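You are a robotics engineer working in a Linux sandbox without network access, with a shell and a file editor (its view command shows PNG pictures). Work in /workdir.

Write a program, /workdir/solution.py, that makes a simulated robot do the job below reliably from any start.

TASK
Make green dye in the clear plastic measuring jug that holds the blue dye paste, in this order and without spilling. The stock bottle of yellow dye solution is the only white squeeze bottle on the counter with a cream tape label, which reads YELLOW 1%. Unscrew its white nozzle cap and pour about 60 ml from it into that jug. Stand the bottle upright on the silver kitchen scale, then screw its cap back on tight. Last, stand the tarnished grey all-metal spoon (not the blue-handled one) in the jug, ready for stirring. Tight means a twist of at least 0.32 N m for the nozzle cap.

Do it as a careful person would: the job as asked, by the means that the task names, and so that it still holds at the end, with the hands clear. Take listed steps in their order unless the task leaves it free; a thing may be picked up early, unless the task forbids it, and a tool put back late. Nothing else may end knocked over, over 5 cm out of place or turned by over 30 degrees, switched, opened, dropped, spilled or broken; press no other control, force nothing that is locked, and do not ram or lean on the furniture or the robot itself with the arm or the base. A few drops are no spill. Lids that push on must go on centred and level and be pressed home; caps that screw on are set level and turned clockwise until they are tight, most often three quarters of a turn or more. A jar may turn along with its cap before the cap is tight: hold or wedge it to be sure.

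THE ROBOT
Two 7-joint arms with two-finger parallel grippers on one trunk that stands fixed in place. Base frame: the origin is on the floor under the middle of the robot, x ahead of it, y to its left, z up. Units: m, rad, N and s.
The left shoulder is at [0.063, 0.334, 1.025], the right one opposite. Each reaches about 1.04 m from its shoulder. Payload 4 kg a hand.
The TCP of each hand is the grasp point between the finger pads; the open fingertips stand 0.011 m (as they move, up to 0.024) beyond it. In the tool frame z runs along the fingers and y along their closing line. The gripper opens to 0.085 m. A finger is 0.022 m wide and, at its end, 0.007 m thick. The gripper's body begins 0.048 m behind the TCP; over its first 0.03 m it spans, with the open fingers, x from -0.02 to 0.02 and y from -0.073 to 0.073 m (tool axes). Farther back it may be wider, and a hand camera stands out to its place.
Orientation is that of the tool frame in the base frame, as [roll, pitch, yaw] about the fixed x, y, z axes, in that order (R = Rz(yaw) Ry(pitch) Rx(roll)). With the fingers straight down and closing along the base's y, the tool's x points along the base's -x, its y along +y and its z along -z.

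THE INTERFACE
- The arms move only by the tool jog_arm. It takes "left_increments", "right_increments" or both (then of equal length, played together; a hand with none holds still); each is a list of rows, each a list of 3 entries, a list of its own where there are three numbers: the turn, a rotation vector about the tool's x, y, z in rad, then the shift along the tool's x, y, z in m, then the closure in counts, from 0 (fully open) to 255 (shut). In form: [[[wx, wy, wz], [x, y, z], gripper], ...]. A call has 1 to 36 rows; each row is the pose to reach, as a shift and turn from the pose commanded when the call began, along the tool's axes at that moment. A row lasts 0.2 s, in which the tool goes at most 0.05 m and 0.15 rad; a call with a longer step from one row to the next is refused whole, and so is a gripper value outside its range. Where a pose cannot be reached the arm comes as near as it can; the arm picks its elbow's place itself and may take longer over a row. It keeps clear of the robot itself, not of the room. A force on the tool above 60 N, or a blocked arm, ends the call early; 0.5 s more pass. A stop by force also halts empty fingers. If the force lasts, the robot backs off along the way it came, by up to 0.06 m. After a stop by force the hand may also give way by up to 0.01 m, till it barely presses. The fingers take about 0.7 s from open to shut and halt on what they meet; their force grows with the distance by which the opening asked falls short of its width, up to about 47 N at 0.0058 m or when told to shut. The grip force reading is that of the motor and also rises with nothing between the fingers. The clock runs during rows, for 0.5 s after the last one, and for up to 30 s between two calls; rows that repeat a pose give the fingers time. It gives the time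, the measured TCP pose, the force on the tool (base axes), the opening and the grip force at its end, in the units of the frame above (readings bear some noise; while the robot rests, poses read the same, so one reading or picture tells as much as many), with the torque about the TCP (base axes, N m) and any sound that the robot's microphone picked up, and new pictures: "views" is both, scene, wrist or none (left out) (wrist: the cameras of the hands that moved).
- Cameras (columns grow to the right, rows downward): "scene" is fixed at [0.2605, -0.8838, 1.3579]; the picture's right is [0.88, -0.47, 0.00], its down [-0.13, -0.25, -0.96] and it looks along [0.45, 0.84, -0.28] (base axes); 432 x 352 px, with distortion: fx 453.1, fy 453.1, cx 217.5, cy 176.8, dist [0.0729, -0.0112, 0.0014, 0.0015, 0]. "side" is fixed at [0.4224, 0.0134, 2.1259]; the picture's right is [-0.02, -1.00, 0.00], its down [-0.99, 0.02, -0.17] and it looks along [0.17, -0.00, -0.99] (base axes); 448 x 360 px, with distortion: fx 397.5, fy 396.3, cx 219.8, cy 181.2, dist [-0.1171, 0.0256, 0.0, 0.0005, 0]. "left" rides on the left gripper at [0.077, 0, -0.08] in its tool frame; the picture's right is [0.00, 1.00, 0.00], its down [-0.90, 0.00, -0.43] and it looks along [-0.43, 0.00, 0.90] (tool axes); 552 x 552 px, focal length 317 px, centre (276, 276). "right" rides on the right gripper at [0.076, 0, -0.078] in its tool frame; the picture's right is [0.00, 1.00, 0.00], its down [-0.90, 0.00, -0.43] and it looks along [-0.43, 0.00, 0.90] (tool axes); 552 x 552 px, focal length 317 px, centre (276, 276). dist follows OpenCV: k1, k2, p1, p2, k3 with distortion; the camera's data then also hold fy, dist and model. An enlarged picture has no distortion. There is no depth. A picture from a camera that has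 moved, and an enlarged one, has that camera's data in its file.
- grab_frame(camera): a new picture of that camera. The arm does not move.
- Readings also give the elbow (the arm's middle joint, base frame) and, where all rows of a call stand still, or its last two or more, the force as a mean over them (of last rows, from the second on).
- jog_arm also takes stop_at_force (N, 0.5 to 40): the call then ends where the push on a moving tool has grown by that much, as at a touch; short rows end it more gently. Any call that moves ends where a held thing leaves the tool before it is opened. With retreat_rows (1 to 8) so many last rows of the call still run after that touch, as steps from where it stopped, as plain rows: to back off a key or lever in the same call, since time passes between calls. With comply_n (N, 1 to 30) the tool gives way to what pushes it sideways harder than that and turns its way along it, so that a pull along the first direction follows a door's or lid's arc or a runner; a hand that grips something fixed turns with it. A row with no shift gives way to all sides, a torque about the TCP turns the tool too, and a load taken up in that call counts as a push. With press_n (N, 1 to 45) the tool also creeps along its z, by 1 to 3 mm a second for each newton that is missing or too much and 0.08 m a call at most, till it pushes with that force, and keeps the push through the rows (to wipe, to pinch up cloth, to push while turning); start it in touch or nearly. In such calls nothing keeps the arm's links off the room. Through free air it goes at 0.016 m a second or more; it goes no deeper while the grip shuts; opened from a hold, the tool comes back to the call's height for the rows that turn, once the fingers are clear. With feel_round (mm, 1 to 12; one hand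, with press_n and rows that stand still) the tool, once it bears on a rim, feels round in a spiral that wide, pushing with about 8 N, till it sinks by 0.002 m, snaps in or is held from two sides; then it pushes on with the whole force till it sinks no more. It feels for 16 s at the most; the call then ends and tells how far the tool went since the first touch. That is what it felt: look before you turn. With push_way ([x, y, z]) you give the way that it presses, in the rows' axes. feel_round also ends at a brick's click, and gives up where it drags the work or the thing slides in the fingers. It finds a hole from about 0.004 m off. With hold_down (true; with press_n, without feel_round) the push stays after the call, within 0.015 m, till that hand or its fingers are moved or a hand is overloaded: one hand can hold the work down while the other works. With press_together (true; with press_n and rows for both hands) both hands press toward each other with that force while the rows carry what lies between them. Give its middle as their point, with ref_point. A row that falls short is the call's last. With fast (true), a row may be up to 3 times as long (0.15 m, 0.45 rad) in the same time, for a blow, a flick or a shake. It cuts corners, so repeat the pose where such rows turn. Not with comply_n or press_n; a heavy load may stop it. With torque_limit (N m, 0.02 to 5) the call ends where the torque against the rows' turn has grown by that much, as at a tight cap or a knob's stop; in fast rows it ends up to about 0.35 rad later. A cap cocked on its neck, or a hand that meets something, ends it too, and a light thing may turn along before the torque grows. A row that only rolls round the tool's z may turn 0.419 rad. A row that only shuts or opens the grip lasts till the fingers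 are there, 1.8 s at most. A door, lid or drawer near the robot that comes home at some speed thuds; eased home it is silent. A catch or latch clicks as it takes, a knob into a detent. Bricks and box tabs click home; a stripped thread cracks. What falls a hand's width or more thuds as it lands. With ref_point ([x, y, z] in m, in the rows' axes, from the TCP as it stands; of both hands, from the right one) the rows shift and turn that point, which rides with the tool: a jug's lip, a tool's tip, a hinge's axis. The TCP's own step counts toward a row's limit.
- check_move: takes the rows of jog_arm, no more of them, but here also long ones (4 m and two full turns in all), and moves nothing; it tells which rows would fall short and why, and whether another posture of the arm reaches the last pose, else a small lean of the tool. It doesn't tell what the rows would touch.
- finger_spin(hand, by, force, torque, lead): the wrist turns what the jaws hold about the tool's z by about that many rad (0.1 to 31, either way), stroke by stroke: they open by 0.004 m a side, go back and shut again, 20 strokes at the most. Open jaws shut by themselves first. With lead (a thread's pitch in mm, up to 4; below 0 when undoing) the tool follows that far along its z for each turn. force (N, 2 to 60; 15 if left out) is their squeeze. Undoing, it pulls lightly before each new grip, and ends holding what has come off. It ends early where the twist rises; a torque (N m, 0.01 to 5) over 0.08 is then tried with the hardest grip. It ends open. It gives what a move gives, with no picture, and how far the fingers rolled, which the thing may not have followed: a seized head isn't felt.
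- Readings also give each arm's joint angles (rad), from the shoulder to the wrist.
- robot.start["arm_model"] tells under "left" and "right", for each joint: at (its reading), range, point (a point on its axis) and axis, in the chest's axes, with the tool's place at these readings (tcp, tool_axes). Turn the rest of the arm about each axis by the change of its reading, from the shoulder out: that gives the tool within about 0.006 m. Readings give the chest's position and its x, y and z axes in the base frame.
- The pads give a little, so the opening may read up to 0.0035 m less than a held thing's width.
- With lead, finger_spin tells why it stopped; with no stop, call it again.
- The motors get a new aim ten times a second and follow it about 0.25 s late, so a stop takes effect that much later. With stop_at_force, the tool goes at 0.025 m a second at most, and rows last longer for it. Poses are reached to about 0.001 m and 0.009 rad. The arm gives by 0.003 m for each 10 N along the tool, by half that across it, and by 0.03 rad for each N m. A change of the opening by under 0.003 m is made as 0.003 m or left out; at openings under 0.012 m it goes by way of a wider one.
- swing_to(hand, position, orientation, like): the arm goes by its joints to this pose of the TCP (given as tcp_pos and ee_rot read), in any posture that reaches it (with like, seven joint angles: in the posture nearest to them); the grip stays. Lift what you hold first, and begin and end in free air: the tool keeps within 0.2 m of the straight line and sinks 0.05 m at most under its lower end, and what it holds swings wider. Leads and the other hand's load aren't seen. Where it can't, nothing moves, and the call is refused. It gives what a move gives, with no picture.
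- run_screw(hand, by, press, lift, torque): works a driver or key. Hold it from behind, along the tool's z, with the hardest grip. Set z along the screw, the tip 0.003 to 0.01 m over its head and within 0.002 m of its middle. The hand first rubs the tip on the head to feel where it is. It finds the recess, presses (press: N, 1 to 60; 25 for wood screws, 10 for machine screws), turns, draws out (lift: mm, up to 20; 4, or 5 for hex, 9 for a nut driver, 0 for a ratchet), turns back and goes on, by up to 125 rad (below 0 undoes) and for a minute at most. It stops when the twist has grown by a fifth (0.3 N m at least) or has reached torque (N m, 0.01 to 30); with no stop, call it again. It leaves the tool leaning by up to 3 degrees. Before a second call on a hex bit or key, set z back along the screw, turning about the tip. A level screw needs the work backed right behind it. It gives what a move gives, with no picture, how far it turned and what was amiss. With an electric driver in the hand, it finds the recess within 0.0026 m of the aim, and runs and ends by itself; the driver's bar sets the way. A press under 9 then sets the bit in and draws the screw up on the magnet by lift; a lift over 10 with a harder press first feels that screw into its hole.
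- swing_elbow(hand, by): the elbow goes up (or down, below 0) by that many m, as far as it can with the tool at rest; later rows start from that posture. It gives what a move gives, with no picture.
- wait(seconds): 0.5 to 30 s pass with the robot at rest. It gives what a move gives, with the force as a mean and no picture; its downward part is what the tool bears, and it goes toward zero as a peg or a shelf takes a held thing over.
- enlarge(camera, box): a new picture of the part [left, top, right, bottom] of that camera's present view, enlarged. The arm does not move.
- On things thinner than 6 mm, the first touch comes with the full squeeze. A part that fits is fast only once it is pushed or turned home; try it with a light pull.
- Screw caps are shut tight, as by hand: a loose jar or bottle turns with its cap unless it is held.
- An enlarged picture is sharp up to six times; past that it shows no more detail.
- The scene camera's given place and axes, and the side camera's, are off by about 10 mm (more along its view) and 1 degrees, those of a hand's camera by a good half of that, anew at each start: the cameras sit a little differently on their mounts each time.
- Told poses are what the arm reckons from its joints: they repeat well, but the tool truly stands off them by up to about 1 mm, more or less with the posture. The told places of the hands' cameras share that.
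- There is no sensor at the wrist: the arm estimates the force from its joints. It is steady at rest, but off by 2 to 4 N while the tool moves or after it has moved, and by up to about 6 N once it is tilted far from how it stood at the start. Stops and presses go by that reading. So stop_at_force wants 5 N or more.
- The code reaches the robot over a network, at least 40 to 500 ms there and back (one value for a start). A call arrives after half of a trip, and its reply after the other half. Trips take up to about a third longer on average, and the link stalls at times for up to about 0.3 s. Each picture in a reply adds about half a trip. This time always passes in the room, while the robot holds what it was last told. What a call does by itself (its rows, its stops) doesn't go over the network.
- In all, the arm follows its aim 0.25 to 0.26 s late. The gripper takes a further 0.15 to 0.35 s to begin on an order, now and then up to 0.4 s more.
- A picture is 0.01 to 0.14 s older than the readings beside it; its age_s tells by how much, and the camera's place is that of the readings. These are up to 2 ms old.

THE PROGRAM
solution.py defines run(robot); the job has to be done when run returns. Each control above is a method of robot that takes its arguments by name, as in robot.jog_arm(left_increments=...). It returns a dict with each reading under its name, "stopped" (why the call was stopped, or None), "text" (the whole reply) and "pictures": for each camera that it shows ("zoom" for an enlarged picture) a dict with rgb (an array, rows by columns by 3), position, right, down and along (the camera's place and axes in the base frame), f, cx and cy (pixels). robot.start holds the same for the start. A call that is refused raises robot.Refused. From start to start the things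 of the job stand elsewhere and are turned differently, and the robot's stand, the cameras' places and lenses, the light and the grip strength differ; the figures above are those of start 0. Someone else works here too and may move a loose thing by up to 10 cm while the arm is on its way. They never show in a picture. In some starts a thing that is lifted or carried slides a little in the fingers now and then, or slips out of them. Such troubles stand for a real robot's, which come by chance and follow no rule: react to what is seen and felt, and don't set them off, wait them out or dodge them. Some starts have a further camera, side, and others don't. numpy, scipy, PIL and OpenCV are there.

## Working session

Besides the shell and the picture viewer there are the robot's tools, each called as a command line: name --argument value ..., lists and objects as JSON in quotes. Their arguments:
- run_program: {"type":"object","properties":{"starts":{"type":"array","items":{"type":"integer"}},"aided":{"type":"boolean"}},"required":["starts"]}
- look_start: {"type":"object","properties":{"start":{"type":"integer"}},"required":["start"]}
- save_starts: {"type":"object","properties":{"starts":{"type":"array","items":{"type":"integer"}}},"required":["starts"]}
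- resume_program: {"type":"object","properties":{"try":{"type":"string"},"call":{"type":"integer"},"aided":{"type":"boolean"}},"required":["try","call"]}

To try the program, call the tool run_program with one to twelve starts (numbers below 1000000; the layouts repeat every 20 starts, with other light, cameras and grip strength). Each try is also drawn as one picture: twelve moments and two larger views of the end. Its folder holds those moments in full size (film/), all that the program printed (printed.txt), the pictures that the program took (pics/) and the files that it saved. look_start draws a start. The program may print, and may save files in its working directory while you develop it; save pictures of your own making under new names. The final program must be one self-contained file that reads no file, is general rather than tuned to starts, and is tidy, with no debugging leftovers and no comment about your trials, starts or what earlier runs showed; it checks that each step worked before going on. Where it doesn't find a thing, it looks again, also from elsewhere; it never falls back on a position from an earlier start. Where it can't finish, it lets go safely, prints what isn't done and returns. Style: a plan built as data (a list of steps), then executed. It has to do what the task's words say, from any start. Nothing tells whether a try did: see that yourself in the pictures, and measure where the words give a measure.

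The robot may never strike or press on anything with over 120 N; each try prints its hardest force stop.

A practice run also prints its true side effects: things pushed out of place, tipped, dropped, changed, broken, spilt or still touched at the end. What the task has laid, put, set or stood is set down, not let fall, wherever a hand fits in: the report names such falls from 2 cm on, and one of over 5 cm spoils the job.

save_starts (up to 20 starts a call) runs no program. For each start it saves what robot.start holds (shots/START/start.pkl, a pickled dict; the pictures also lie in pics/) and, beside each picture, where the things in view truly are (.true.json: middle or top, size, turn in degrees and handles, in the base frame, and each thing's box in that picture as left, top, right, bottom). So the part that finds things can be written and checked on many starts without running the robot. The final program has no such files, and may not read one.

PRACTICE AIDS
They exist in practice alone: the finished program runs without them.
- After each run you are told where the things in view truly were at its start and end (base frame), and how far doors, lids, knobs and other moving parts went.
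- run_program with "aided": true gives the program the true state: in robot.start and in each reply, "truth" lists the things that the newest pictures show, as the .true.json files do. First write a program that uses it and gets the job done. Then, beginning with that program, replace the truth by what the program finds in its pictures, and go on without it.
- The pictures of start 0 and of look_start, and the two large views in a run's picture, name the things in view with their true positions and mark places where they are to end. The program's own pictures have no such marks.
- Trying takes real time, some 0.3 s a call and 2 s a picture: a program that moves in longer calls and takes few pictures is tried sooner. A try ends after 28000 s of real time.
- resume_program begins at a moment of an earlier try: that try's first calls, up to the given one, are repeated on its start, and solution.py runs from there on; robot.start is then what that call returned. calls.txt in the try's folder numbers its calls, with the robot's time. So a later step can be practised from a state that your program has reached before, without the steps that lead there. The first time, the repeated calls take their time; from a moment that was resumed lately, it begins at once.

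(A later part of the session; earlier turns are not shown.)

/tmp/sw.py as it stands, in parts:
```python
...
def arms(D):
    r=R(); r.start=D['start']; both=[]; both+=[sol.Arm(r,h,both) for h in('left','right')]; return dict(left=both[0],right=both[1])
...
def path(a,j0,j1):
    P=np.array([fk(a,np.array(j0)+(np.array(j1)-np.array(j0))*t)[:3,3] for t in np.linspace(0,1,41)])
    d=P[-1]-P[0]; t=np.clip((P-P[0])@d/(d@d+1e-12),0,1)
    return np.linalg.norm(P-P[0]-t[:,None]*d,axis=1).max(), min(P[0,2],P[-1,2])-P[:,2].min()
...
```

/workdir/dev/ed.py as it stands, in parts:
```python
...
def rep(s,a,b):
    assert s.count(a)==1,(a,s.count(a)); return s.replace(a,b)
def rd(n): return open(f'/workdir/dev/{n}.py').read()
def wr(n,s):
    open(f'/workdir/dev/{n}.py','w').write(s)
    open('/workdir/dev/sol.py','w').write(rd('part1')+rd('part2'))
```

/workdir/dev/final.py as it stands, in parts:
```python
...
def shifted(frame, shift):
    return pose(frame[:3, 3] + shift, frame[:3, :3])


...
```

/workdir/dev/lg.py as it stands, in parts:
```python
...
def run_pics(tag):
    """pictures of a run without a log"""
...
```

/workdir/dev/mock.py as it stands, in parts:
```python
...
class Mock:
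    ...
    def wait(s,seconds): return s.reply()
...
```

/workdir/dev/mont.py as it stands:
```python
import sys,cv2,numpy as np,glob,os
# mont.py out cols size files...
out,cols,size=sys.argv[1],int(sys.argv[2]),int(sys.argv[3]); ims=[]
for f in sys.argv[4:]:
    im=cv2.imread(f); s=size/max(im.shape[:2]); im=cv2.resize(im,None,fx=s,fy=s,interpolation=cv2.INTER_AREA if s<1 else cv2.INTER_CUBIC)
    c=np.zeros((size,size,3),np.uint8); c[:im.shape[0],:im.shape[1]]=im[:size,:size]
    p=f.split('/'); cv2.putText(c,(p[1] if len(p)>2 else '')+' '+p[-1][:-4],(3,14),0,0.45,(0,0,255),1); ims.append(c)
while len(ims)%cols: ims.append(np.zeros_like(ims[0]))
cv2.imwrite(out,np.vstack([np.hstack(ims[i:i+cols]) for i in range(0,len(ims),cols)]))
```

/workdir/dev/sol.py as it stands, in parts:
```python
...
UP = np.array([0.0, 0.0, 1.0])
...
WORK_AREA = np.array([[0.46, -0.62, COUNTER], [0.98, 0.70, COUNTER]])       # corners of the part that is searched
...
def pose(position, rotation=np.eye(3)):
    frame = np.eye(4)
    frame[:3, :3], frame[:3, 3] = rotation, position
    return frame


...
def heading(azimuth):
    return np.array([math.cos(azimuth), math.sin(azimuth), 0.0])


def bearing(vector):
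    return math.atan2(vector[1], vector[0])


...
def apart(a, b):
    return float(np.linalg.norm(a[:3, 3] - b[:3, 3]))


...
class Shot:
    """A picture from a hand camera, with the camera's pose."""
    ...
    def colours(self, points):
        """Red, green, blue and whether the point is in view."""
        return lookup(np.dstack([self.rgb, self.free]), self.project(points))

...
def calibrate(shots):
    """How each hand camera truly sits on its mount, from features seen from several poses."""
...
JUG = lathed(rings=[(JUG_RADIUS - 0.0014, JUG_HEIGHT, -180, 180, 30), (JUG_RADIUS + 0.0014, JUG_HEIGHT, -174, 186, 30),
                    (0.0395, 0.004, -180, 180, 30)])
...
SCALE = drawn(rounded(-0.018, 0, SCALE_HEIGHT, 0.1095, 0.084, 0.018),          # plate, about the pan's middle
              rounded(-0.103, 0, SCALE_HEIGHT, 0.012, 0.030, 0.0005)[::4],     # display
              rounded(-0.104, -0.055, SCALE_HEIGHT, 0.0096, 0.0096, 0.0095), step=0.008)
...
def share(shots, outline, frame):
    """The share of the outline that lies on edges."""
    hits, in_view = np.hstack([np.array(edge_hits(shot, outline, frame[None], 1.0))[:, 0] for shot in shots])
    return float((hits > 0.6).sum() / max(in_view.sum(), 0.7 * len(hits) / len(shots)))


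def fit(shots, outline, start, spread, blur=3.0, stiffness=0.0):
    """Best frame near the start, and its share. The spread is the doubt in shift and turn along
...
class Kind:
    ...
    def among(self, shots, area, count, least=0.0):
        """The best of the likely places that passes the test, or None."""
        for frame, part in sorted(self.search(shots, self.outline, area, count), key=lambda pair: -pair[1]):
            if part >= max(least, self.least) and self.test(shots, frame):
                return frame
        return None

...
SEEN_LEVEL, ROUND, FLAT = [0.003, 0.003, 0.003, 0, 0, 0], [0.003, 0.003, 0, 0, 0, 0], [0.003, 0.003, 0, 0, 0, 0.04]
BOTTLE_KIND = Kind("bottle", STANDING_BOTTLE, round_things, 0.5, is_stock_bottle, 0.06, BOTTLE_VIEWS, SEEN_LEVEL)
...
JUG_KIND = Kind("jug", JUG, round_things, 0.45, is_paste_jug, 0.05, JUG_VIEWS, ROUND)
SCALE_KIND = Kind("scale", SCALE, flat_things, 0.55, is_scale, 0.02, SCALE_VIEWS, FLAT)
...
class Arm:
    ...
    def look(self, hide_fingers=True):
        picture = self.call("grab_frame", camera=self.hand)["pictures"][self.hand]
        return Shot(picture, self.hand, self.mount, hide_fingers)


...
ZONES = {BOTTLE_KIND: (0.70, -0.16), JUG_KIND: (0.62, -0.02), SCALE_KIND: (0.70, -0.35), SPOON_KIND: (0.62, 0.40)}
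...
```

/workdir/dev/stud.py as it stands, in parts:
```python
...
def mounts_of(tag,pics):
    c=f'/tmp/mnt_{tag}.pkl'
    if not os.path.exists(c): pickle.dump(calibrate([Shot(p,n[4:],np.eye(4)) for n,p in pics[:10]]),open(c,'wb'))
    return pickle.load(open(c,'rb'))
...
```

```bash
cd /workdir; cat > /tmp/expo.py <<'E'
import glob,cv2,numpy as np
rows=[]
for d in sorted(glob.glob('/workdir/shots/7*')):
    r=[]
    for h in ('left','right','scene','side'):
        im=cv2.imread(d+f'/pics/000_{h}.png')
        r.append(np.median(im) if im is not None else 0)
    rows.append((d.split('/')[-1],r))
A=np.array([r for _,r in rows]); print(len(A))
print(np.sort(A[:,:2].ravel()).astype(int))
for d,r in rows:
    if max(r[:2])>=68 or min(r[:2])<=28: print(d,r)
E
python /tmp/expo.py
```

```text
101
[28 32 32 33 33 34 34 34 34 35 35 35 35 35 36 36 36 36 36 36 36 37 37 37
 37 37 37 37 37 38 38 38 38 38 38 39 39 39 39 39 39 39 39 39 39 39 39 39
 39 39 40 40 40 40 40 40 40 40 40 41 41 41 41 41 41 41 42 42 42 42 42 42
 42 43 43 43 43 43 43 43 43 44 44 44 44 44 44 45 45 45 45 45 45 45 45 45
 45 45 45 45 46 46 46 46 47 47 47 47 47 47 47 47 47 47 47 48 48 48 48 48
 48 48 48 48 48 48 48 49 49 49 49 49 49 49 49 50 50 50 50 50 50 50 50 51
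 51 51 51 51 51 51 51 51 52 52 52 53 53 53 53 53 53 54 54 54 54 54 54 54
 55 55 55 55 55 55 55 56 56 56 57 57 58 58 58 58 59 60 60 60 60 60 60 61
 61 62 63 63 65 66 66 67 68 68]
700002 [np.float64(68.0), np.float64(51.0), np.float64(116.0), np.float64(93.0)]
700032 [np.float64(28.0), np.float64(39.0), np.float64(102.0), np.float64(113.0)]
700058 [np.float64(60.0), np.float64(68.0), np.float64(140.0), np.float64(112.0)]
```

```bash
cd /workdir; cat > solution.py <<'E'
import numpy as np
def run(robot):
    r=robot.grab_frame(camera="right"); print(np.median(r["pictures"]["right"]["rgb"]))
    for box in ([200,180,480,440],[100,0,552,452],[0,0,552,552]):
        r=robot.enlarge(camera="right",box=box); p=r["pictures"]["zoom"]; print(p["rgb"].shape,np.median(p["rgb"]))
    robot.wait(seconds=10)
    r=robot.grab_frame(camera="right"); print(np.median(r["pictures"]["right"]["rgb"]))
    r=robot.grab_frame(camera="scene"); print(np.median(r["pictures"]["scene"]["rgb"]))
E
```

```text
(no output)
```

resume_program --try "029_start648316" --call 2

```text
start 648316: the program ran to its end; ended at 17 s after 7 calls; force stops 0; side effects: none; picture: runs/035_start648316/film.png
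truly, at the start (base frame, m): dye stock bottle middle [0.665, -0.163, 0.981], turned 173.0 degrees; plastic measuring jug middle [0.665, -0.011, 0.956], turned -149.0 degrees; kitchen scale pan top [0.748, -0.35, 0.918], turned -90.0 degrees; tarnished spoon middle [0.66, 0.378, 0.904], turned -90.0 degrees; mixing jug top [0.65, -0.02, 0.904], turned -149.0 degrees; nozzle cap middle [0.665, -0.163, 1.068], turned 173.0 degrees; blue-handled spoon middle [0.662, 0.205, 0.906], turned 73.0 degrees
truly, at the end (base frame, m): dye stock bottle middle [0.665, -0.163, 0.981], turned 173.0 degrees; plastic measuring jug middle [0.665, -0.011, 0.956], turned -149.0 degrees; kitchen scale pan top [0.748, -0.35, 0.918], turned -90.0 degrees; tarnished spoon middle [0.66, 0.378, 0.904], turned -90.0 degrees; mixing jug top [0.65, -0.02, 0.904], turned -149.0 degrees; kitchen scale tare button middle [0.644, -0.405, 0.919], slid to -0.0 (shut 0.0, open 0.002); kitchen scale middle [0.73, -0.35, 0.909], turned -90.0 degrees; nozzle cap middle [0.665, -0.163, 1.068], turned 173.0 degrees; dial middle [0.915, -0.64, 0.948], turned to 0.0 degrees (shut 0.0, open 355.0); kitchen timer middle [0.915, -0.64, 0.917], turned -80.0 degrees; blue-handled spoon middle [0.662, 0.205, 0.906], turned 73.0 degrees; nozzle cap middle [0.94, -0.325, 0.917], turned -90.0 degrees
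truly, parts that move: kitchen scale tare button slides from 0 (shut) to 2 (open) mm: -0 at the start, -0 to -0 on the way, -0 at the end; dial turns from 0 (shut) to 355 (open) degrees: 0 at the start, 0 to 0 on the way, 0 at the end
253.0
(552, 552, 3) 255.0
(552, 552, 3) 254.0
(552, 552, 3) 253.0
254.0
134.0
```

```bash
cd /workdir; cp dev/final_v28.py solution.py; for s in 558792 213673 876155 587318; do echo == $s; ls runs/029_start$s/pics/*.png | xargs -n1 basename | sed 's/.png//' | tr '\n' ' '; echo; sed -n 22,90p runs/029_start$s/calls.txt | awk '{printf "%s:%s:%s ", $1,$2,substr($4,1,4)}'; echo; done; cat dev/stud2.py
```

```text
== 558792
000_left 000_right 000_scene 000_side 003_right 005_right 008_left 011_left 014_left 016_left 019_left 022_right 024_right 028_right 034_left 036_left 040_left 044_right 074_right 078_left 082_left 083_left 091_left 093_left 097_left 100_left 103_left 105_right 108_left 111_left 112_right 118_left 120_right 122_left 125_left 126_right 128_left 134_left 137_left 140_right 145_left 178_left 185_left 190_left 192_left 199_right 203_right 204_left 205_right 207_left 208_right 210_left 211_right 215_left 216_right 
22:98.9:swin 23:100.9:jog_ 24:101.3:grab 25:103.2:jog_ 26:103.7:grab 27:105.9:jog_ 28:108.2:jog_ 29:108.7:grab 30:118.2:swin 31:120.1:jog_ 32:120.7:grab 33:122.5:jog_ 34:124.8:jog_ 35:128.9:jog_ 36:130.5:jog_ 37:134.6:jog_ 38:135.7:jog_ 39:137.5:jog_ 40:141.4:jog_ 41:143.7:jog_ 42:147.1:jog_ 43:148.3:jog_ 44:150.5:jog_ 45:154.5:jog_ 46:156.1:jog_ 47:159.4:jog_ 48:160.6:jog_ 49:162.9:jog_ 50:166.9:jog_ 51:169.0:jog_ 52:172.3:jog_ 53:173.5:jog_ 54:175.7:jog_ 55:179.7:jog_ 56:180.2:grab 57:182.4:jog_ 58:185.9:jog_ 59:186.3:grab 60:190.1:swin 61:192.7:jog_ 62:193.1:grab 63:194.5:grab 64:201.4:jog_ 65:203.3:jog_ 66:206.1:jog_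 67:207.4:swin 68:208.8:swin 69:210.7:jog_ 70:211.2:grab 71:213.0:jog_ 72:213.6:grab 73:215.9:jog_ 74:218.5:jog_ 75:219.0:grab 76:220.8:swin 77:223.3:jog_ 78:223.8:grab 79:228.7:jog_ 80:229.2:grab 81:232.2:swin 82:232.6:grab 83:234.3:jog_ 84:237.3:wait 85:237.8:grab 86:243.1:jog_ 87:243.6:grab 88:244.9:grab 89:246.4:jog_ 90:254.3:jog_ 
== 213673
000_left 000_right 000_scene 000_side 002_right 005_right 008_left 011_left 014_left 016_left 019_left 022_right 024_right 027_right 033_left 035_left 039_left 043_right 073_right 077_left 081_left 082_left 090_left 092_left 095_left 099_left 101_left 103_right 107_left 109_left 110_right 116_left 119_right 121_left 123_left 124_right 126_left 132_left 135_left 139_right 143_left 169_left 176_left 180_left 182_left 190_right 194_right 195_left 196_right 198_left 199_right 201_left 202_right 206_left 207_right 
22:80.4:swin 23:82.0:jog_ 24:82.0:grab 25:83.3:jog_ 26:83.3:grab 27:85.0:jog_ 28:87.0:jog_ 29:87.0:grab 30:95.8:swin 31:97.1:jog_ 32:97.2:grab 33:98.4:jog_ 34:100.3:jog_ 35:103.9:jog_ 36:105.0:jog_ 37:108.0:jog_ 38:108.9:jog_ 39:110.2:jog_ 40:113.8:jog_ 41:114.9:jog_ 42:117.9:jog_ 43:118.6:jog_ 44:120.9:jog_ 45:124.6:jog_ 46:125.8:jog_ 47:129.5:jog_ 48:131.0:jog_ 49:132.3:jog_ 50:136.1:jog_ 51:137.2:jog_ 52:140.2:jog_ 53:140.9:jog_ 54:142.8:jog_ 55:146.3:jog_ 56:146.5:grab 57:147.9:jog_ 58:150.2:jog_ 59:150.4:grab 60:154.6:swin 61:156.9:jog_ 62:156.9:grab 63:157.6:grab 64:163.5:jog_ 65:164.9:jog_ 66:167.2:jog_ 67:168.1:swin 68:169.0:swin 69:170.6:jog_ 70:170.6:grab 71:171.9:jog_ 72:172.0:grab 73:173.4:jog_ 74:175.5:jog_ 75:175.5:grab 76:176.7:swin 77:178.8:jog_ 78:178.9:grab 79:183.0:jog_ 80:183.1:grab 81:185.5:swin 82:185.5:grab 83:186.4:jog_ 84:189.0:wait 85:189.0:grab 86:193.8:jog_ 87:193.9:grab 88:194.7:grab 89:195.6:jog_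 90:203.2:jog_ 
== 876155
000_left 000_right 000_scene 000_side 003_right 005_right 008_left 011_left 014_left 016_left 019_left 022_right 024_right 027_right 033_left 035_left 039_left 043_right 073_right 076_left 080_left 081_left 089_left 091_left 094_left 098_left 100_left 102_right 106_left 108_left 109_right 115_left 118_right 120_left 122_left 123_right 125_left 131_left 134_left 138_right 142_left 168_left 175_left 179_left 181_left 189_right 192_right 193_left 194_right 196_left 198_right 200_left 201_right 205_left 206_right 
22:90.3:swin 23:91.9:jog_ 24:92.0:grab 25:93.4:jog_ 26:93.5:grab 27:95.3:jog_ 28:97.5:jog_ 29:97.6:grab 30:106.7:swin 31:108.3:jog_ 32:108.4:grab 33:109.7:jog_ 34:111.7:jog_ 35:115.3:jog_ 36:116.9:jog_ 37:119.9:jog_ 38:120.7:jog_ 39:122.4:jog_ 40:126.0:jog_ 41:127.2:jog_ 42:130.4:jog_ 43:131.2:jog_ 44:133.2:jog_ 45:136.8:jog_ 46:138.0:jog_ 47:141.0:jog_ 48:141.8:jog_ 49:143.7:jog_ 50:147.3:jog_ 51:148.8:jog_ 52:151.8:jog_ 53:152.6:jog_ 54:154.0:jog_ 55:157.6:jog_ 56:157.7:grab 57:159.3:jog_ 58:161.7:jog_ 59:161.8:grab 60:165.0:swin 61:167.2:jog_ 62:167.3:grab 63:168.1:grab 64:174.1:jog_ 65:175.5:jog_ 66:177.9:jog_ 67:178.8:swin 68:179.8:swin 69:181.4:jog_ 70:181.5:grab 71:182.9:jog_ 72:183.1:grab 73:184.8:jog_ 74:186.8:jog_ 75:186.9:grab 76:188.1:swin 77:190.3:jog_ 78:190.4:grab 79:194.5:jog_ 80:194.6:grab 81:197.0:swin 82:197.1:grab 83:198.1:jog_ 84:200.8:wait 85:200.9:grab 86:205.5:jog_ 87:205.6:grab 88:206.4:grab 89:207.4:jog_ 90:215.0:jog_ 
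== 587318
000_left 000_right 000_scene 000_side 002_right 005_right 008_left 011_left 014_left 016_left 019_left 022_right 024_right 027_right 033_left 035_left 039_left 043_right 073_right 076_left 080_left 082_left 084_right 088_left 090_left 091_right 097_left 100_right 102_left 104_left 105_right 108_left 113_left 117_left 120_right 125_left 151_left 157_left 162_left 164_left 172_right 176_right 177_left 178_right 180_left 181_right 183_left 184_right 188_left 189_right 
22:85.0:swin 23:86.9:jog_ 24:87.1:grab 25:88.6:jog_ 26:88.8:grab 27:90.7:jog_ 28:92.9:jog_ 29:93.1:grab 30:102.4:swin 31:104.1:jog_ 32:104.2:grab 33:105.7:jog_ 34:107.7:jog_ 35:111.4:jog_ 36:112.7:jog_ 37:115.8:jog_ 38:116.7:jog_ 39:118.7:jog_ 40:122.3:jog_ 41:123.6:jog_ 42:126.9:jog_ 43:127.8:jog_ 44:129.8:jog_ 45:133.5:jog_ 46:134.8:jog_ 47:137.9:jog_ 48:138.8:jog_ 49:140.3:jog_ 50:144.0:jog_ 51:145.3:jog_ 52:148.6:jog_ 53:149.5:jog_ 54:151.0:jog_ 55:154.7:jog_ 56:154.8:grab 57:156.5:jog_ 58:159.0:jog_ 59:159.2:grab 60:162.7:swin 61:165.0:jog_ 62:165.1:grab 63:169.3:jog_ 64:169.5:grab 65:172.2:swin 66:172.4:grab 67:173.5:jog_ 68:176.2:wait 69:176.3:grab 70:181.4:jog_ 71:181.7:grab 72:182.6:grab 73:183.7:jog_ 74:191.4:jog_ 75:197.9:jog_ 76:200.6:wait 77:200.8:grab 78:203.9:swin 79:204.1:grab 80:205.9:jog_ 81:206.1:grab 82:212.2:jog_ 83:212.4:grab 84:213.2:grab 85:216.4:jog_ 86:216.6:grab 87:218.8:jog_ 88:220.9:jog_ 89:222.2:jog_ 90:224.4:wait 
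"""all studies and approaches in the recorded runs, with the present code"""
import sys; sys.path.insert(0,'/workdir/dev')
from stud import *
import sol; sol.report=lambda t:None
def one(tag):
    mounts,k,out=studies(tag); pics=dict(run_pics(tag)); txt=[]
    level=[o for o in out if lean(o[2])<.06]
    low=[o for o in level if abs(o[2][2,3]-.9)<.003]; top=[o for o in level if abs(o[2][2,3]-.918)<.004]
    if len(low)<4 or len(top)<3: return tag+' -'
    Bc=low[-1][2]; grips=[o for o in low if apart(o[2],Bc)<.004]
    # the regrip on the scale: the first picture after the right hand's look at the scale and the release
    names=sorted(pics); neck=[n for i,n in enumerate(names) if n.endswith('left') and names[i+1:i+2] and names[i+1].endswith('right') and any(n==o[0] for o in top)]
    for n,s,B in grips+[o for o in top if o[0] in neck[:1]]:
        h=.9 if B[2,3]<.91 else .918
        seen=bottle_on_its_foot(s,at_height(B,h)); txt.append(f'{(seen[2,3]-h)*1000:5.1f}/{share([s],HELD_BOTTLE,seen):.2f}')
    for grp,ref in ((low,grips[0][2]),(top[-1:],top[-2][2])):
      for n,s,B in grp:
        if .04<apart(B,ref)<.11 and abs(bearing(B[:3,0])-bearing(ref[:3,0]))<.02 and (grp is not low or n<grips[0][0]):
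            s=Shot(pics[n],'left',mounts['left']); P0=pose(np.r_[ref[:2,3],.9 if ref[2,3]<.91 else .918])
            a,pa=fit([s],STANDING_BOTTLE,P0,ROUND,4.0); b,pb=fit([s],STANDING_BOTTLE,P0,SEEN_LEVEL,4.0)
            txt.append(f'| {pa:.2f}>{pb:.2f} z{(b[2,3]-P0[2,3])*1000:4.1f} d{np.hypot(*(a-b)[:2,3])*1000:3.1f}')
    return f'{tag:16} '+' '.join(txt)
from multiprocessing import Pool
tags=[os.path.basename(t) for t in sorted(glob.glob('/workdir/runs/02[0147]_*'))]+['022_start59']
with Pool(2) as P:
    for l in P.imap(one,tags): print(l,flush=True)
```

```bash
cd /workdir; python dev/mont.py /tmp/m.png 4 400 runs/029_start558792/pics/{078,082,083,100}_left.png runs/029_start213673/pics/{077,081,082,099}_left.png runs/029_start876155/pics/{076,080,081,098}_left.png
```

```text
(no output)
```

View /tmp/m.png

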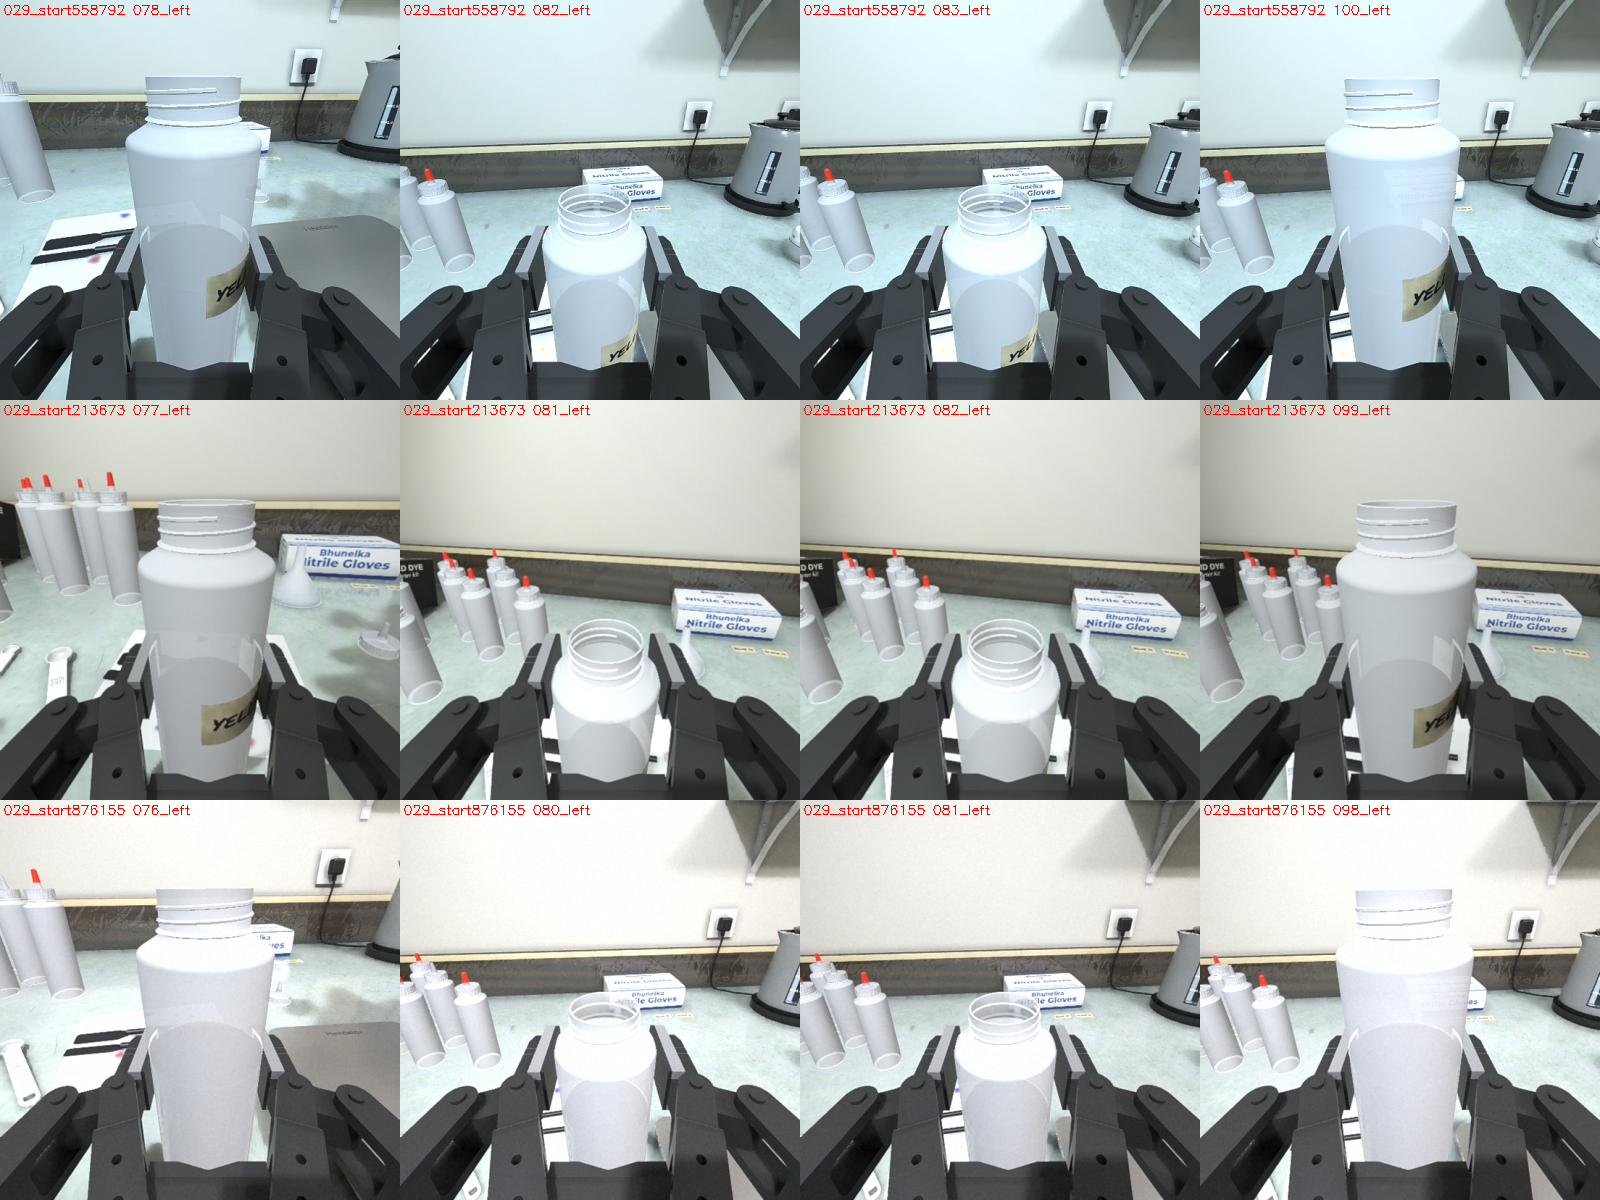

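```bash
cd /workdir; grep -l "has slipped" runs/0[12]*/printed.txt runs/0[12]*/lines.txt 2>/dev/null | tr '\n' ' '; echo; cat dev/stud.py; nproc; python - <<'E'
import sys; sys.path.insert(0,'/workdir/dev')
from lg import *
import final as F, glob, os
out=[]
for d in sorted(glob.glob('/workdir/runs/02[0-9]_*')):
    tag=os.path.basename(d); 
    fs=[f for f in sorted(glob.glob(d+'/pics/0[0-3]*.png')) if '000_' not in f][:10]
    if len(fs)<10: continue
    r={'left':[],'right':[]}
    for f in fs:
        h=f[:-4].split('_')[-1]
        if h not in r: continue
        im=cv2.imread(f); rows,cols=np.indices(im.shape[:2]); a,dn=(cols-275.5)/317.1,(rows-275.5)/317.1
        free=~((dn>.7)|((dn>.12)&(abs(a)>.26)))
        r[h].append((im.min(2)>248)[free].mean())
    out.append((np.mean(r['right']),np.mean(r['left']),tag))
print('right',[(t,round(a,2)) for a,b,t in sorted(out)[-6:]])
print('left',[(t,round(b,2)) for a,b,t in sorted(out,key=lambda x:x[1])[-6:]])
E
```

```text
runs/018_start25/printed.txt runs/018_start27/printed.txt runs/018_start28/printed.txt runs/018_start29/printed.txt runs/018_start32/printed.txt runs/019_start30/printed.txt runs/022_start42/printed.txt runs/022_start43/printed.txt runs/022_start47/printed.txt runs/022_start50/printed.txt runs/022_start53/printed.txt runs/023_start48/printed.txt runs/023_start53/printed.txt runs/023_start54/printed.txt runs/023_start58/printed.txt runs/023_start60/printed.txt runs/027_start558792/printed.txt runs/027_start970127/printed.txt runs/029_start213673/printed.txt runs/029_start558792/printed.txt runs/029_start876155/printed.txt runs/018_start25/lines.txt runs/018_start27/lines.txt runs/018_start28/lines.txt runs/018_start29/lines.txt runs/018_start32/lines.txt runs/022_start42/lines.txt runs/022_start43/lines.txt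 runs/022_start47/lines.txt runs/022_start50/lines.txt runs/022_start53/lines.txt runs/023_start48/lines.txt runs/023_start53/lines.txt runs/023_start54/lines.txt runs/023_start58/lines.txt runs/023_start60/lines.txt 
"""first study of the gripped bottle in every recorded run: narrow fit against several starts"""
import sys,os; sys.path.insert(0,'/workdir/dev')
os.environ['OMP_NUM_THREADS']='1'; os.environ['OPENBLAS_NUM_THREADS']='1'
from lg import *
from sol import *
cv2.setNumThreads(1)
st=pickle.load(open('/workdir/shots/558792/start.pkl','rb'))
T0=pose(st['left_tcp_pos'],Rotation.from_euler('xyz',st['left_ee_rot']).as_matrix())
C=np.linalg.inv(T0)@Shot(st['pictures']['left'],'left',np.eye(4)).told
def mounts_of(tag,pics):
    c=f'/tmp/mnt_{tag}.pkl'
    if not os.path.exists(c): pickle.dump(calibrate([Shot(p,n[4:],np.eye(4)) for n,p in pics[:10]]),open(c,'wb'))
    return pickle.load(open(c,'rb'))
def studies(tag):
    """pictures with the left hand at the gripping height; the last of each stay at a new place"""
    pics=run_pics(tag); mounts,k=mounts_of(tag,pics); out=[]
    for n,p in pics[10:]:
        if n.endswith('left'):
            s=Shot(p,'left',mounts['left'],False); B=s.told@np.linalg.inv(C)@BOTTLE_IN_HAND
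            out.append((n,s,B))
    return mounts,k,out
if __name__=='__main__':
    from multiprocessing import Pool
    for n in (0,3,7):
        s=pickle.load(open(f'/workdir/shots/{n}/start.pkl','rb')); T=pose(s['left_tcp_pos'],Rotation.from_euler('xyz',s['left_ee_rot']).as_matrix())
        print((np.linalg.inv(T)@Shot(s['pictures']['left'],'left',np.eye(4)).told)[:3,3],C[:3,3])
    def one(tag):
        mounts,k,out=studies(tag)
        low=[o for o in out if abs(o[2][2,3]-.9)<.003 and lean(o[2])<.05]
        n,s,B=low[-1]; B0=at_height(B,.9)
        seen,part=fit_at([s],HELD_BOTTLE,B0,UP*GRIP_HEIGHT,[0.0015,0.001,0.001,0.008,0.012,0],3.0)
        fs=[fit_at([s],HELD_BOTTLE,shifted(B0,UP*dz),UP*GRIP_HEIGHT,[0.0015,0.001,0.001,0.008,0.012,0],3.0) for dz in np.arange(-.009,.0091,.003)]
        w,p=max(fs,key=lambda x:x[1]); other=max([q for f,q in fs if abs(f[2,3]-w[2,3])>.0015],default=0)
        return f'{tag:16} {n} k{k:4} mount {(mounts["left"][:3,3]*1000).round(1)} narrow {(seen[2,3]-.9)*1000:5.1f} {part:.2f} best {((w[:3,3]-B0[:3,3])*1000).round(1)} {p:.2f} other {other:.2f}'+(' <<<<' if abs(seen[2,3]-w[2,3])>.001 else '')
    tags=[os.path.basename(t) for t in sorted(glob.glob('/workdir/runs/02[012347]_*'))]
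    with Pool(os.cpu_count()) as P:
        for l in P.imap(one,tags): print(l,flush=True)
2
right [('022_start59', np.float64(0.08)), ('027_start726985', np.float64(0.08)), ('027_start656159', np.float64(0.08)), ('020_start40', np.float64(0.1)), ('023_start58', np.float64(0.11)), ('029_start648316', np.float64(0.6))]
left [('023_start57', np.float64(0.05)), ('029_start648316', np.float64(0.05)), ('029_start876155', np.float64(0.1)), ('020_start39', np.float64(0.13)), ('020_start28', np.float64(0.14)), ('022_start56', np.float64(0.25))]
```

```bash
cd /workdir/dev; cat > /tmp/dz.py <<'E'
import sys; sys.path.insert(0,'/workdir/dev')
from stud import *
import sol; sol.report=lambda t:None
tag='029_start648316'
pics=run_pics(tag); shots=[Shot(p,n[4:],np.eye(4)) for n,p in pics[:10]]
mounts,k=calibrate(shots); print(k,{h:(m[:3,3]*1000).round(1) for h,m in mounts.items()})
L=[s for s in shots if s.hand=='left']
F={}
for kind in ZONES:
    f=kind.among(L,WORK_AREA,16 if kind is BOTTLE_KIND else 6); F[kind.name]=f
    print(kind.name,None if f is None else (f[:3,3].round(4),round(np.degrees(bearing(f[:3,0]))),share(L,kind.outline,f)))
ring=np.array([heading(a) for a in np.arange(24)*math.pi/12])
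for n,p in pics:
    if n.endswith('right'):
        s=Shot(p,'right',mounts['right']); f=F['jug']
        i,o=(s.colours(f[:3,3]+r*ring+.004*UP) for r in (.022,.075))
        print(n,round(np.degrees(bearing(s.pose[:3,2]))),np.median(i[:,1]).round(),np.percentile(o[:,1],75).round(),i[:,3].min(),'jug',round(share([s],JUG,f),2),'scale',round(share([s],SCALE,F['scale']),2))
E
python /tmp/dz.py
```

```text
374 {'left': array([-2.5, -0.3,  5.6]), 'right': array([6. , 0.5, 2.9])}
bottle (array([ 0.6659, -0.1622,  0.9   ]), 0, 0.8145161290322581)
jug (array([ 0.6486, -0.0174,  0.9   ]), 0, 0.7085465067516564)
scale (array([ 0.7487, -0.3483,  0.9   ]), 1, 0.6288659793814433)
spoon (array([0.6605, 0.3811, 0.9   ]), -90, 0.8105263157894737)
003_right 72 150.0 255.0 1.0 jug 0.21 scale 0.15
005_right 22 152.0 255.0 1.0 jug 0.27 scale 0.2
022_right -34 35.0 255.0 0.0 jug 0.19 scale 0.27
024_right 0 140.0 254.0 1.0 jug 0.17 scale 0.09
027_right 24 141.0 255.0 1.0 jug 0.38 scale 0.5
033_right 31 147.0 255.0 1.0 jug 0.16 scale 0.14
036_right 6 143.0 255.0 0.0 jug 0.16 scale 0.27
039_right 50 143.0 255.0 1.0 jug 0.19 scale 0.3
```

```bash
cd /workdir/dev; cat ed.py; grep -n "def survey" -A16 part2.py; grep -n "def moved" -A12 part2.py; grep -n "sight_error = 0.0  " part2.py; grep -n "def edges" -B6 part1.py; cat wrap.py
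```

```text
def sub(s,a,b,new):
    i=s.index(a); j=s.index(b,i); return s[:i]+new+s[j:]
def rep(s,a,b):
    assert s.count(a)==1,(a,s.count(a)); return s.replace(a,b)
def rd(n): return open(f'/workdir/dev/{n}.py').read()
def wr(n,s):
    open(f'/workdir/dev/{n}.py','w').write(s)
    open('/workdir/dev/sol.py','w').write(rd('part1')+rd('part2'))
232:def survey(job):
233-    shots = [job.arms[hand].look() for hand, *view in SURVEY if job.arms[hand].swing(vantage(*view))]
234-    mounts, agreeing = calibrate(shots)
235-    report(f"  {len(shots)} views, {agreeing} features, mounts {[(m[:3, 3] * 1000).round(1) for m in mounts.values()]}")
236-    if agreeing < 60:
237-        raise Trouble("the hand cameras could not be calibrated")
238-    for hand, mount in mounts.items():
239-        job.arms[hand].mount = mount
240-    for kind, centre in ZONES.items():
241-        if not job.found(kind, shots, WORK_AREA, 16 if kind is BOTTLE_KIND else 6):
242-            job.search(kind, np.r_[centre, COUNTER], 0.35)
243-
244-
245-# ---------------------------------------------------------------- the bottle in the left hand
246-
247-BOTTLE_IN_HAND = pose([-GRIP_HEIGHT, 0, 0.003], [[0, 0, 1], [0, -1, 0], [1, 0, 0]])     # its x runs along the fingers
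248-CARRY_HEIGHT = COUNTER + 0.15       # of the bottle's foot, well over the jug's rim
204:    def moved(self, kind):
205-        """Looks at the watched thing again; if it has been moved, finds it, watches it there and says so."""
206-        shot, before = self.right.look(), self.places[kind.name]
207-        if not self.still_there(kind, shot):
208-            if not self.found(kind, [shot], around(before[:3, 3], 0.14), 4):
209-                self.search(kind, before[:3, 3])
210-            self.watch(kind)
211-        return apart(before, self.places[kind.name]) > 0.004
212-
213-
214-# ---------------------------------------------------------------- survey
215-
216-SURVEY = [    # hand, target, azimuth, dip, distance, roll
17:        self.sight_error = 0.0                  # how much too high the camera sees that thing
165-        return local[..., :2] / np.maximum(local[..., 2:], 1e-3) * self.focal + self.centre
166-
167-    def colours(self, points):
168-        """Red, green, blue and whether the point is in view."""
169-        return lookup(np.dstack([self.rgb, self.free]), self.project(points))
170-
171:    def edges(self, blur):
"""dev wrapper: logs every call, adds truth to reports"""
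import sys,pickle,traceback,time; sys.path.insert(0,'/workdir/dev')
import numpy as np, cv2
import sol
np.set_printoptions(precision=4,suppress=True,linewidth=170)
PEEK=True
class Proxy:
    def __init__(s,robot): s._r=robot; s.start=robot.start; s.Refused=robot.Refused; s.log=[]; s.lines=[]; s.clock=0
    def __getattr__(s,name):
        f=getattr(s._r,name)
        def g(**kw):
            r=f(**kw); s.clock=r.get('clock',s.clock)
            k={a:b for a,b in r.items() if a!='pictures'}
            k['pictures']={c:{**{a:b for a,b in p.items() if a!='rgb'},'png':cv2.imencode('.png',np.asarray(p['rgb']))[1]} for c,p in (r.get('pictures') or {}).items()}
            s.log.append((name,kw,k)); return r
        return g
def run(robot,main=None,quiet=False):
    p=Proxy(robot)
    def report(t):
        if not t: return
        line=f'{len(p.log):3d} {p.clock:5.0f}{t}'; p.lines.append(line)
        if not quiet: print(line)
    sol.report=report
    sol.print=lambda t:(p.lines.append(f'{len(p.log):3d} {p.clock:5.0f} == {t}'),print(f'== {t}') if not quiet or t.startswith(('stopped','done')) else None)
    def peek(job):
        c=job.right.look(); u=c.project(sol.place(job.places['scale'],[-0.103,0,0.018])); u=np.clip(u,50,500)
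        p.enlarge(camera='right',box=[int(u[0]-45),int(u[1]-45),int(u[0]+45),int(u[1]+45)])
    if PEEK and not any(w=='peek' for w,_ in sol.PLAN): sol.PLAN.insert([f for _,f in sol.PLAN].index(sol.let_go_of_bottle)+1,('peek',peek))
    try: (main or sol.run)(p)
    except Exception: traceback.print_exc(file=sys.stdout)
    import resource; u=resource.getrusage(resource.RUSAGE_SELF); p.lines.append(f'rss {u.ru_maxrss//1024} MB cpu {u.ru_utime:.0f}')
    pickle.dump({'log':p.log,'lines':p.lines,'start':{k:v for k,v in robot.start.items() if k!='pictures'}},open('log.pkl','wb'))
    open('lines.txt','w').write('\n'.join(p.lines)+'\n')
```

```bash
cd /workdir/dev; cat > /tmp/e.py <<'E'
from ed import *
s=rd('part1')
s=rep(s,'''    def edges(self, blur):
''','''    def burnt_out(self):
        """The share of the picture that is plain white from too much light."""
        return float(np.average(self.rgb.min(2) > 248, weights=self.free))

    def edges(self, blur):
''')
wr('part1',s)
s=rd('part2')
s=rep(s,'''        self.sight_error = 0.0                  # how much too high the camera sees that thing
''','''        self.sight_error = 0.0                  # how much too high the camera sees that thing
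        self.dazzled = False                    # whether the camera is so overexposed that only dark things show
''')
s=rep(s,'''        shot, before = self.right.look(), self.places[kind.name]
''','''        shot, before = self.right.look(), self.places[kind.name]
        if self.right.dazzled and kind.test([shot], before):
            return False
''')
s=rep(s,'''    for hand, mount in mounts.items():
        job.arms[hand].mount = mount
''','''    for hand, arm in job.arms.items():
        arm.mount = mounts[hand]
        arm.dazzled = np.mean([shot.burnt_out() for shot in shots if shot.hand == hand]) > 0.3
    shots = [shot for shot in shots if not job.arms[shot.hand].dazzled] or shots
''')
wr('part2',s)
E
PYTHONPATH=. python /tmp/e.py; python build.py; cat > /tmp/lo.py <<'E'
import sys; sys.path.insert(0,'/workdir/dev')
from stud import *
import sol; sol.report=lambda t:None
def one(tag):
    pics=run_pics(tag); mounts,k=mounts_of(tag,pics)
    S=[Shot(p,n[4:],mounts[n[4:]]) for n,p in pics[:10]]; L=[s for s in S if s.hand=='left']; txt=[]
    for kind in (BOTTLE_KIND,JUG_KIND,SCALE_KIND):
        f=kind.among(L,WORK_AREA,16 if kind is BOTTLE_KIND else 6)
        if f is None: txt.append(kind.name+' NONE'); continue
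        g,p=fit(S,kind.outline,f,ROUND,3.0)
        txt.append(f'{kind.name} {f[0,3]:.3f} {f[1,3]:.3f} {share(L,kind.outline,f):.2f} d{apart(f,g)*1000:.1f}')
    return f'{tag:16} '+' | '.join(txt)
from multiprocessing import Pool
tags=[os.path.basename(t) for t in sorted(glob.glob('/workdir/runs/02[14]_*'))]
with Pool(2) as P:
    for l in P.imap(one,tags): print(l,flush=True)
E
timeout 560 python /tmp/lo.py
```

```text
unused local is_scale shots
1468 lines
021_start101     bottle 0.771 -0.109 0.83 d0.2 | jug 0.650 0.031 0.71 d0.4 | scale 0.748 -0.298 0.74 d1.5
021_start1011    bottle 0.589 -0.156 0.74 d0.7 | jug 0.601 -0.022 0.74 d0.5 | scale 0.699 -0.352 0.73 d0.8
021_start1112    bottle 0.670 -0.195 0.81 d0.5 | jug 0.599 -0.020 0.77 d0.3 | scale 0.697 -0.349 0.70 d1.1
021_start1219    bottle 0.745 -0.203 0.80 d0.6 | jug 0.649 -0.071 0.72 d0.5 | scale 0.747 -0.397 0.73 d1.5
021_start202     bottle 0.759 -0.252 0.79 d0.6 | jug 0.648 -0.071 0.71 d0.6 | scale 0.745 -0.398 0.68 d1.1
021_start303     bottle 0.592 -0.206 0.79 d0.7 | jug 0.549 -0.020 0.77 d0.2 | scale 0.648 -0.350 0.59 d0.9
021_start404     bottle 0.590 -0.154 0.79 d0.3 | jug 0.550 -0.020 0.76 d0.1 | scale 0.647 -0.346 0.70 d1.6
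021_start506     bottle 0.673 -0.155 0.76 d0.1 | jug 0.599 0.029 0.78 d0.0 | scale 0.697 -0.298 0.73 d1.0
021_start607     bottle 0.583 -0.157 0.76 d0.8 | jug 0.600 -0.021 0.76 d0.3 | scale 0.698 -0.352 0.68 d0.6
021_start708     bottle 0.742 -0.201 0.82 d0.6 | jug 0.649 -0.020 0.75 d0.4 | scale 0.748 -0.351 0.66 d0.5
021_start809     bottle 0.585 -0.206 0.82 d0.5 | jug 0.598 -0.019 0.72 d1.1 | scale 0.697 -0.346 0.62 d1.6
021_start910     bottle 0.659 -0.104 0.77 d1.3 | jug 0.648 0.030 0.73 d0.4 | scale 0.746 -0.297 0.79 d2.6
024_start1300    bottle 0.743 -0.221 0.76 d0.5 | jug 0.648 -0.020 0.73 d0.3 | scale 0.747 -0.348 0.67 d1.5
024_start1405    bottle 0.706 -0.203 0.78 d1.4 | jug 0.649 -0.019 0.73 d1.1 | scale 0.747 -0.346 0.73 d3.7
024_start1513    bottle 0.722 -0.158 0.81 d0.7 | jug 0.600 -0.020 0.76 d0.5 | scale 0.698 -0.347 0.75 d1.6
024_start1614    bottle 0.632 -0.206 0.81 d0.7 | jug 0.601 -0.019 0.73 d0.8 | scale 0.699 -0.347 0.68 d1.8
024_start1715    bottle 0.661 -0.189 0.72 d1.1 | jug 0.599 -0.021 0.75 d0.3 | scale 0.698 -0.348 0.73 d1.2
024_start1816    bottle 0.664 -0.164 0.82 d0.8 | jug 0.648 -0.020 0.75 d0.2 | scale 0.747 -0.349 0.67 d1.2
024_start1917    bottle NONE | jug 0.599 -0.020 0.78 d0.3 | scale 0.698 -0.346 0.75 d0.6
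024_start2018    bottle 0.668 -0.174 0.78 d0.7 | jug 0.601 -0.021 0.75 d0.4 | scale 0.698 -0.348 0.78 d1.1
024_start2119    bottle 0.745 -0.202 0.82 d0.6 | jug 0.649 -0.070 0.73 d0.9 | scale 0.747 -0.397 0.69 d1.8
024_start2202    bottle 0.763 -0.254 0.76 d2.2 | jug 0.650 -0.072 0.73 d0.6 | scale 0.748 -0.400 0.66 d0.6
024_start2307    bottle 0.583 -0.157 0.73 d0.9 | jug 0.599 -0.020 0.75 d0.2 | scale 0.697 -0.351 0.66 d0.5
024_start2410    bottle 0.660 -0.105 0.79 d0.6 | jug 0.649 0.029 0.70 d0.3 | scale 0.746 -0.297 0.79 d1.4
```

```bash
cd /workdir/dev; cat inject.py; grep -n "def set_cap_on_neck" -A32 part2.py
```

```text
"""practice harness: stale beliefs and a dropped spoon"""
import sys,os; sys.path.insert(0,'/workdir/dev')
import numpy as np, sol, wrap
def run(robot):
    k=0
    while True:
        try: os.mkdir(f'/tmp/inject_{k}'); break
        except FileExistsError: k+=1
    rng=np.random.default_rng(k+100)
    def stale(name,ok,yaw=0):
        def step(job):
            f=job.places[name]
            for _ in range(1000):
                d=sol.heading(rng.uniform(0,6.283))*rng.uniform(0.05,0.10)
                if ok(job,f[:3,3]+d): break
            job.places[name]=sol.pose(f[:3,3]+d,sol.turn(sol.UP*rng.uniform(-yaw,yaw))@f[:3,:3])
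            sol.report(f'  INJECT {k} {name} {d.round(3)}')
        return ('stale '+name,step)
    far=lambda job,p,n,r:np.linalg.norm((p-job.places[n][:3,3])[:2])>r
    def before(f,entry): sol.PLAN.insert([g for _,g in sol.PLAN].index(f),entry)
    before(sol.take_bottle,stale('bottle',lambda j,p:.57<p[0]<.8 and far(j,p,'jug',.13) and p[1]>j.places['scale'][1,3]+.12))
    before(sol.pour_dose,stale('jug',lambda j,p:p[0]>.55,.4))
    before(sol.stand_on_scale,stale('scale',lambda j,p:.62<p[0]<.8,.3))
    before(sol.take_spoon,stale('spoon',lambda j,p:.53<p[0]<.72,.5))
    before(sol.stand_spoon,stale('jug',lambda j,p:p[0]>.55,.4))
    if k%2:
        real=sol.Arm.travel; done=[]
        def travel(self,*goals,**pace):
            if self.load=='spoon' and not done:
                done.append(1); self.go(sol.shifted(self.aimed,sol.UP*(0.0,0.03,0.08)[k//2%3]))
                self.robot.jog_arm(left_increments=[[[0,0,0],[0,0,0],150]],views='none')
                self.robot.jog_arm(left_increments=[[[0,0,0],[0,0,0],255]],views='none')
                sol.report('  INJECT spoon dropped')
            return real(self,*goals,**pace)
        sol.Arm.travel=travel
    wrap.PEEK=False
    wrap.run(robot,quiet=True)
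643:def set_cap_on_neck(job, azimuth):
644-    """Sees the cap and the neck in one picture, lowers the cap on level and starts it on the thread,
645-    which it sees from the side or else feels. Gives the cap's seat."""
646-    left, right = job.left, job.right
647-
648-    def over_neck(height):
649-        return right.carrying(upright(seat + UP * height, azimuth))
650-
651-    seat = place(left.thing(), UP * CAP_SEAT)
652-    right.reach(backed(over_neck(0.03), 0.08))
653-    for _ in range(3):
654-        right.travel(shifted(over_neck(0.045), -0.046 * heading(azimuth)), step=0.015)
655-        neck, part = fit([see_held_cap(job)], OPEN_NECK, left.thing(), [0.003, 0.003, 0, 0, 0, 0], 4.0, 0.003)
656-        report(f"  neck {((place(neck, UP * CAP_SEAT) - seat) * 1000).round(1)} {part:.2f}")
657-        if part > 0.4:
658-            seat = place(neck, UP * CAP_SEAT)
659-        right.travel(over_neck(0.045), over_neck(0.016), step=0.01)
660-        miss = (right.aimed[:3, 3] - right.at[:3, 3]) * [1, 1, 0]
661-        right.go(shifted(over_neck(0.0030), miss), step=0.002)
662-        report(f"  miss {(miss * 1000).round(1)} held up {((right.at - right.aimed)[:3, 3] * 1000).round(1)}")
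663-        stroke(job, seat, -radians(45), LEAD)
664-        gap = see_cap_gap(job)
665-        report(f"  held up {((right.at - right.aimed)[:3, 3] * 1000).round(1)}")
666-        if (gap is not None and gap < 0.0085) or not cap_lifts_off(job):
667-            job.screwed = radians(45)
668-            return seat
669-        right.travel(shifted(right.aimed, UP * 0.03), step=0.01)
670-    raise Trouble("the cap does not go onto the neck")
671-
672-
673-def twist(job):
674-    """The torque between the hands, from both arms' readings."""
675-    return (job.right.torque[2] - job.left.torque[2]) / 2
```

```bash
cd /workdir/dev; cat > stress.py <<'E'
"""practice harness: overexposed cameras, a blind or missed set-on of the cap"""
import sys,os; sys.path.insert(0,'/workdir/dev')
import numpy as np, sol, wrap
MODES=['right99','left99','blind','miss','left80','right99','left99','blind','miss','left80','right99']
class Bright:
    def __init__(s,robot,hand,median):
        s._r,s.hand,s.start,s.Refused=robot,hand,robot.start,robot.Refused
        s.gain=median/np.median(robot.start['pictures'][hand]['rgb'])
    def __getattr__(s,name):
        f=getattr(s._r,name)
        def g(**kw):
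            r=f(**kw); p=(r.get('pictures') or {}).get(s.hand)
            if p: p['rgb']=np.uint8(np.clip(np.float32(p['rgb'])*s.gain,0,255))
            return r
        return g
def run(robot):
    mode='plain'
    if np.median(robot.start['pictures']['right']['rgb'])<85:
        k=0
        while True:
            try: os.mkdir(f'/tmp/inject_{k}'); break
            except FileExistsError: k+=1
        mode=MODES[k%len(MODES)]
    print('MODE',mode)
    if mode[-2:].isdigit(): robot=Bright(robot,mode[:-2],int(mode[-2:]))
    if mode=='blind':
        real=sol.cap_gap; n=[]
        def cap_gap(*a):
            n.append(1); return real(*a) if len(n)>1 else None
        sol.cap_gap=cap_gap
    if mode=='miss':
        real=sol.fit; n=[]
        def fit(shots,outline,*a,**k):
            f,p=real(shots,outline,*a,**k)
            if outline is sol.OPEN_NECK and not n:
                n.append(1); return sol.shifted(f,[0.004,-0.004,0]),1.0
            return f,p
        sol.fit=fit
    wrap.PEEK=False
    wrap.run(robot,quiet=True)
E
rm -rf /tmp/inject_*; cat > /workdir/solution.py <<'E'
import sys; sys.path.insert(0,'/workdir/dev')
import stress
def run(robot): stress.run(robot)
E
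python mock.py 2>&1 | tail -3
```

```text
    arm.dazzled = np.mean([shot.burnt_out() for shot in shots if shot.hand == hand]) > 0.3
                                                                 ^^^^^^^^^
AttributeError: 'FS' object has no attribute 'hand'
```

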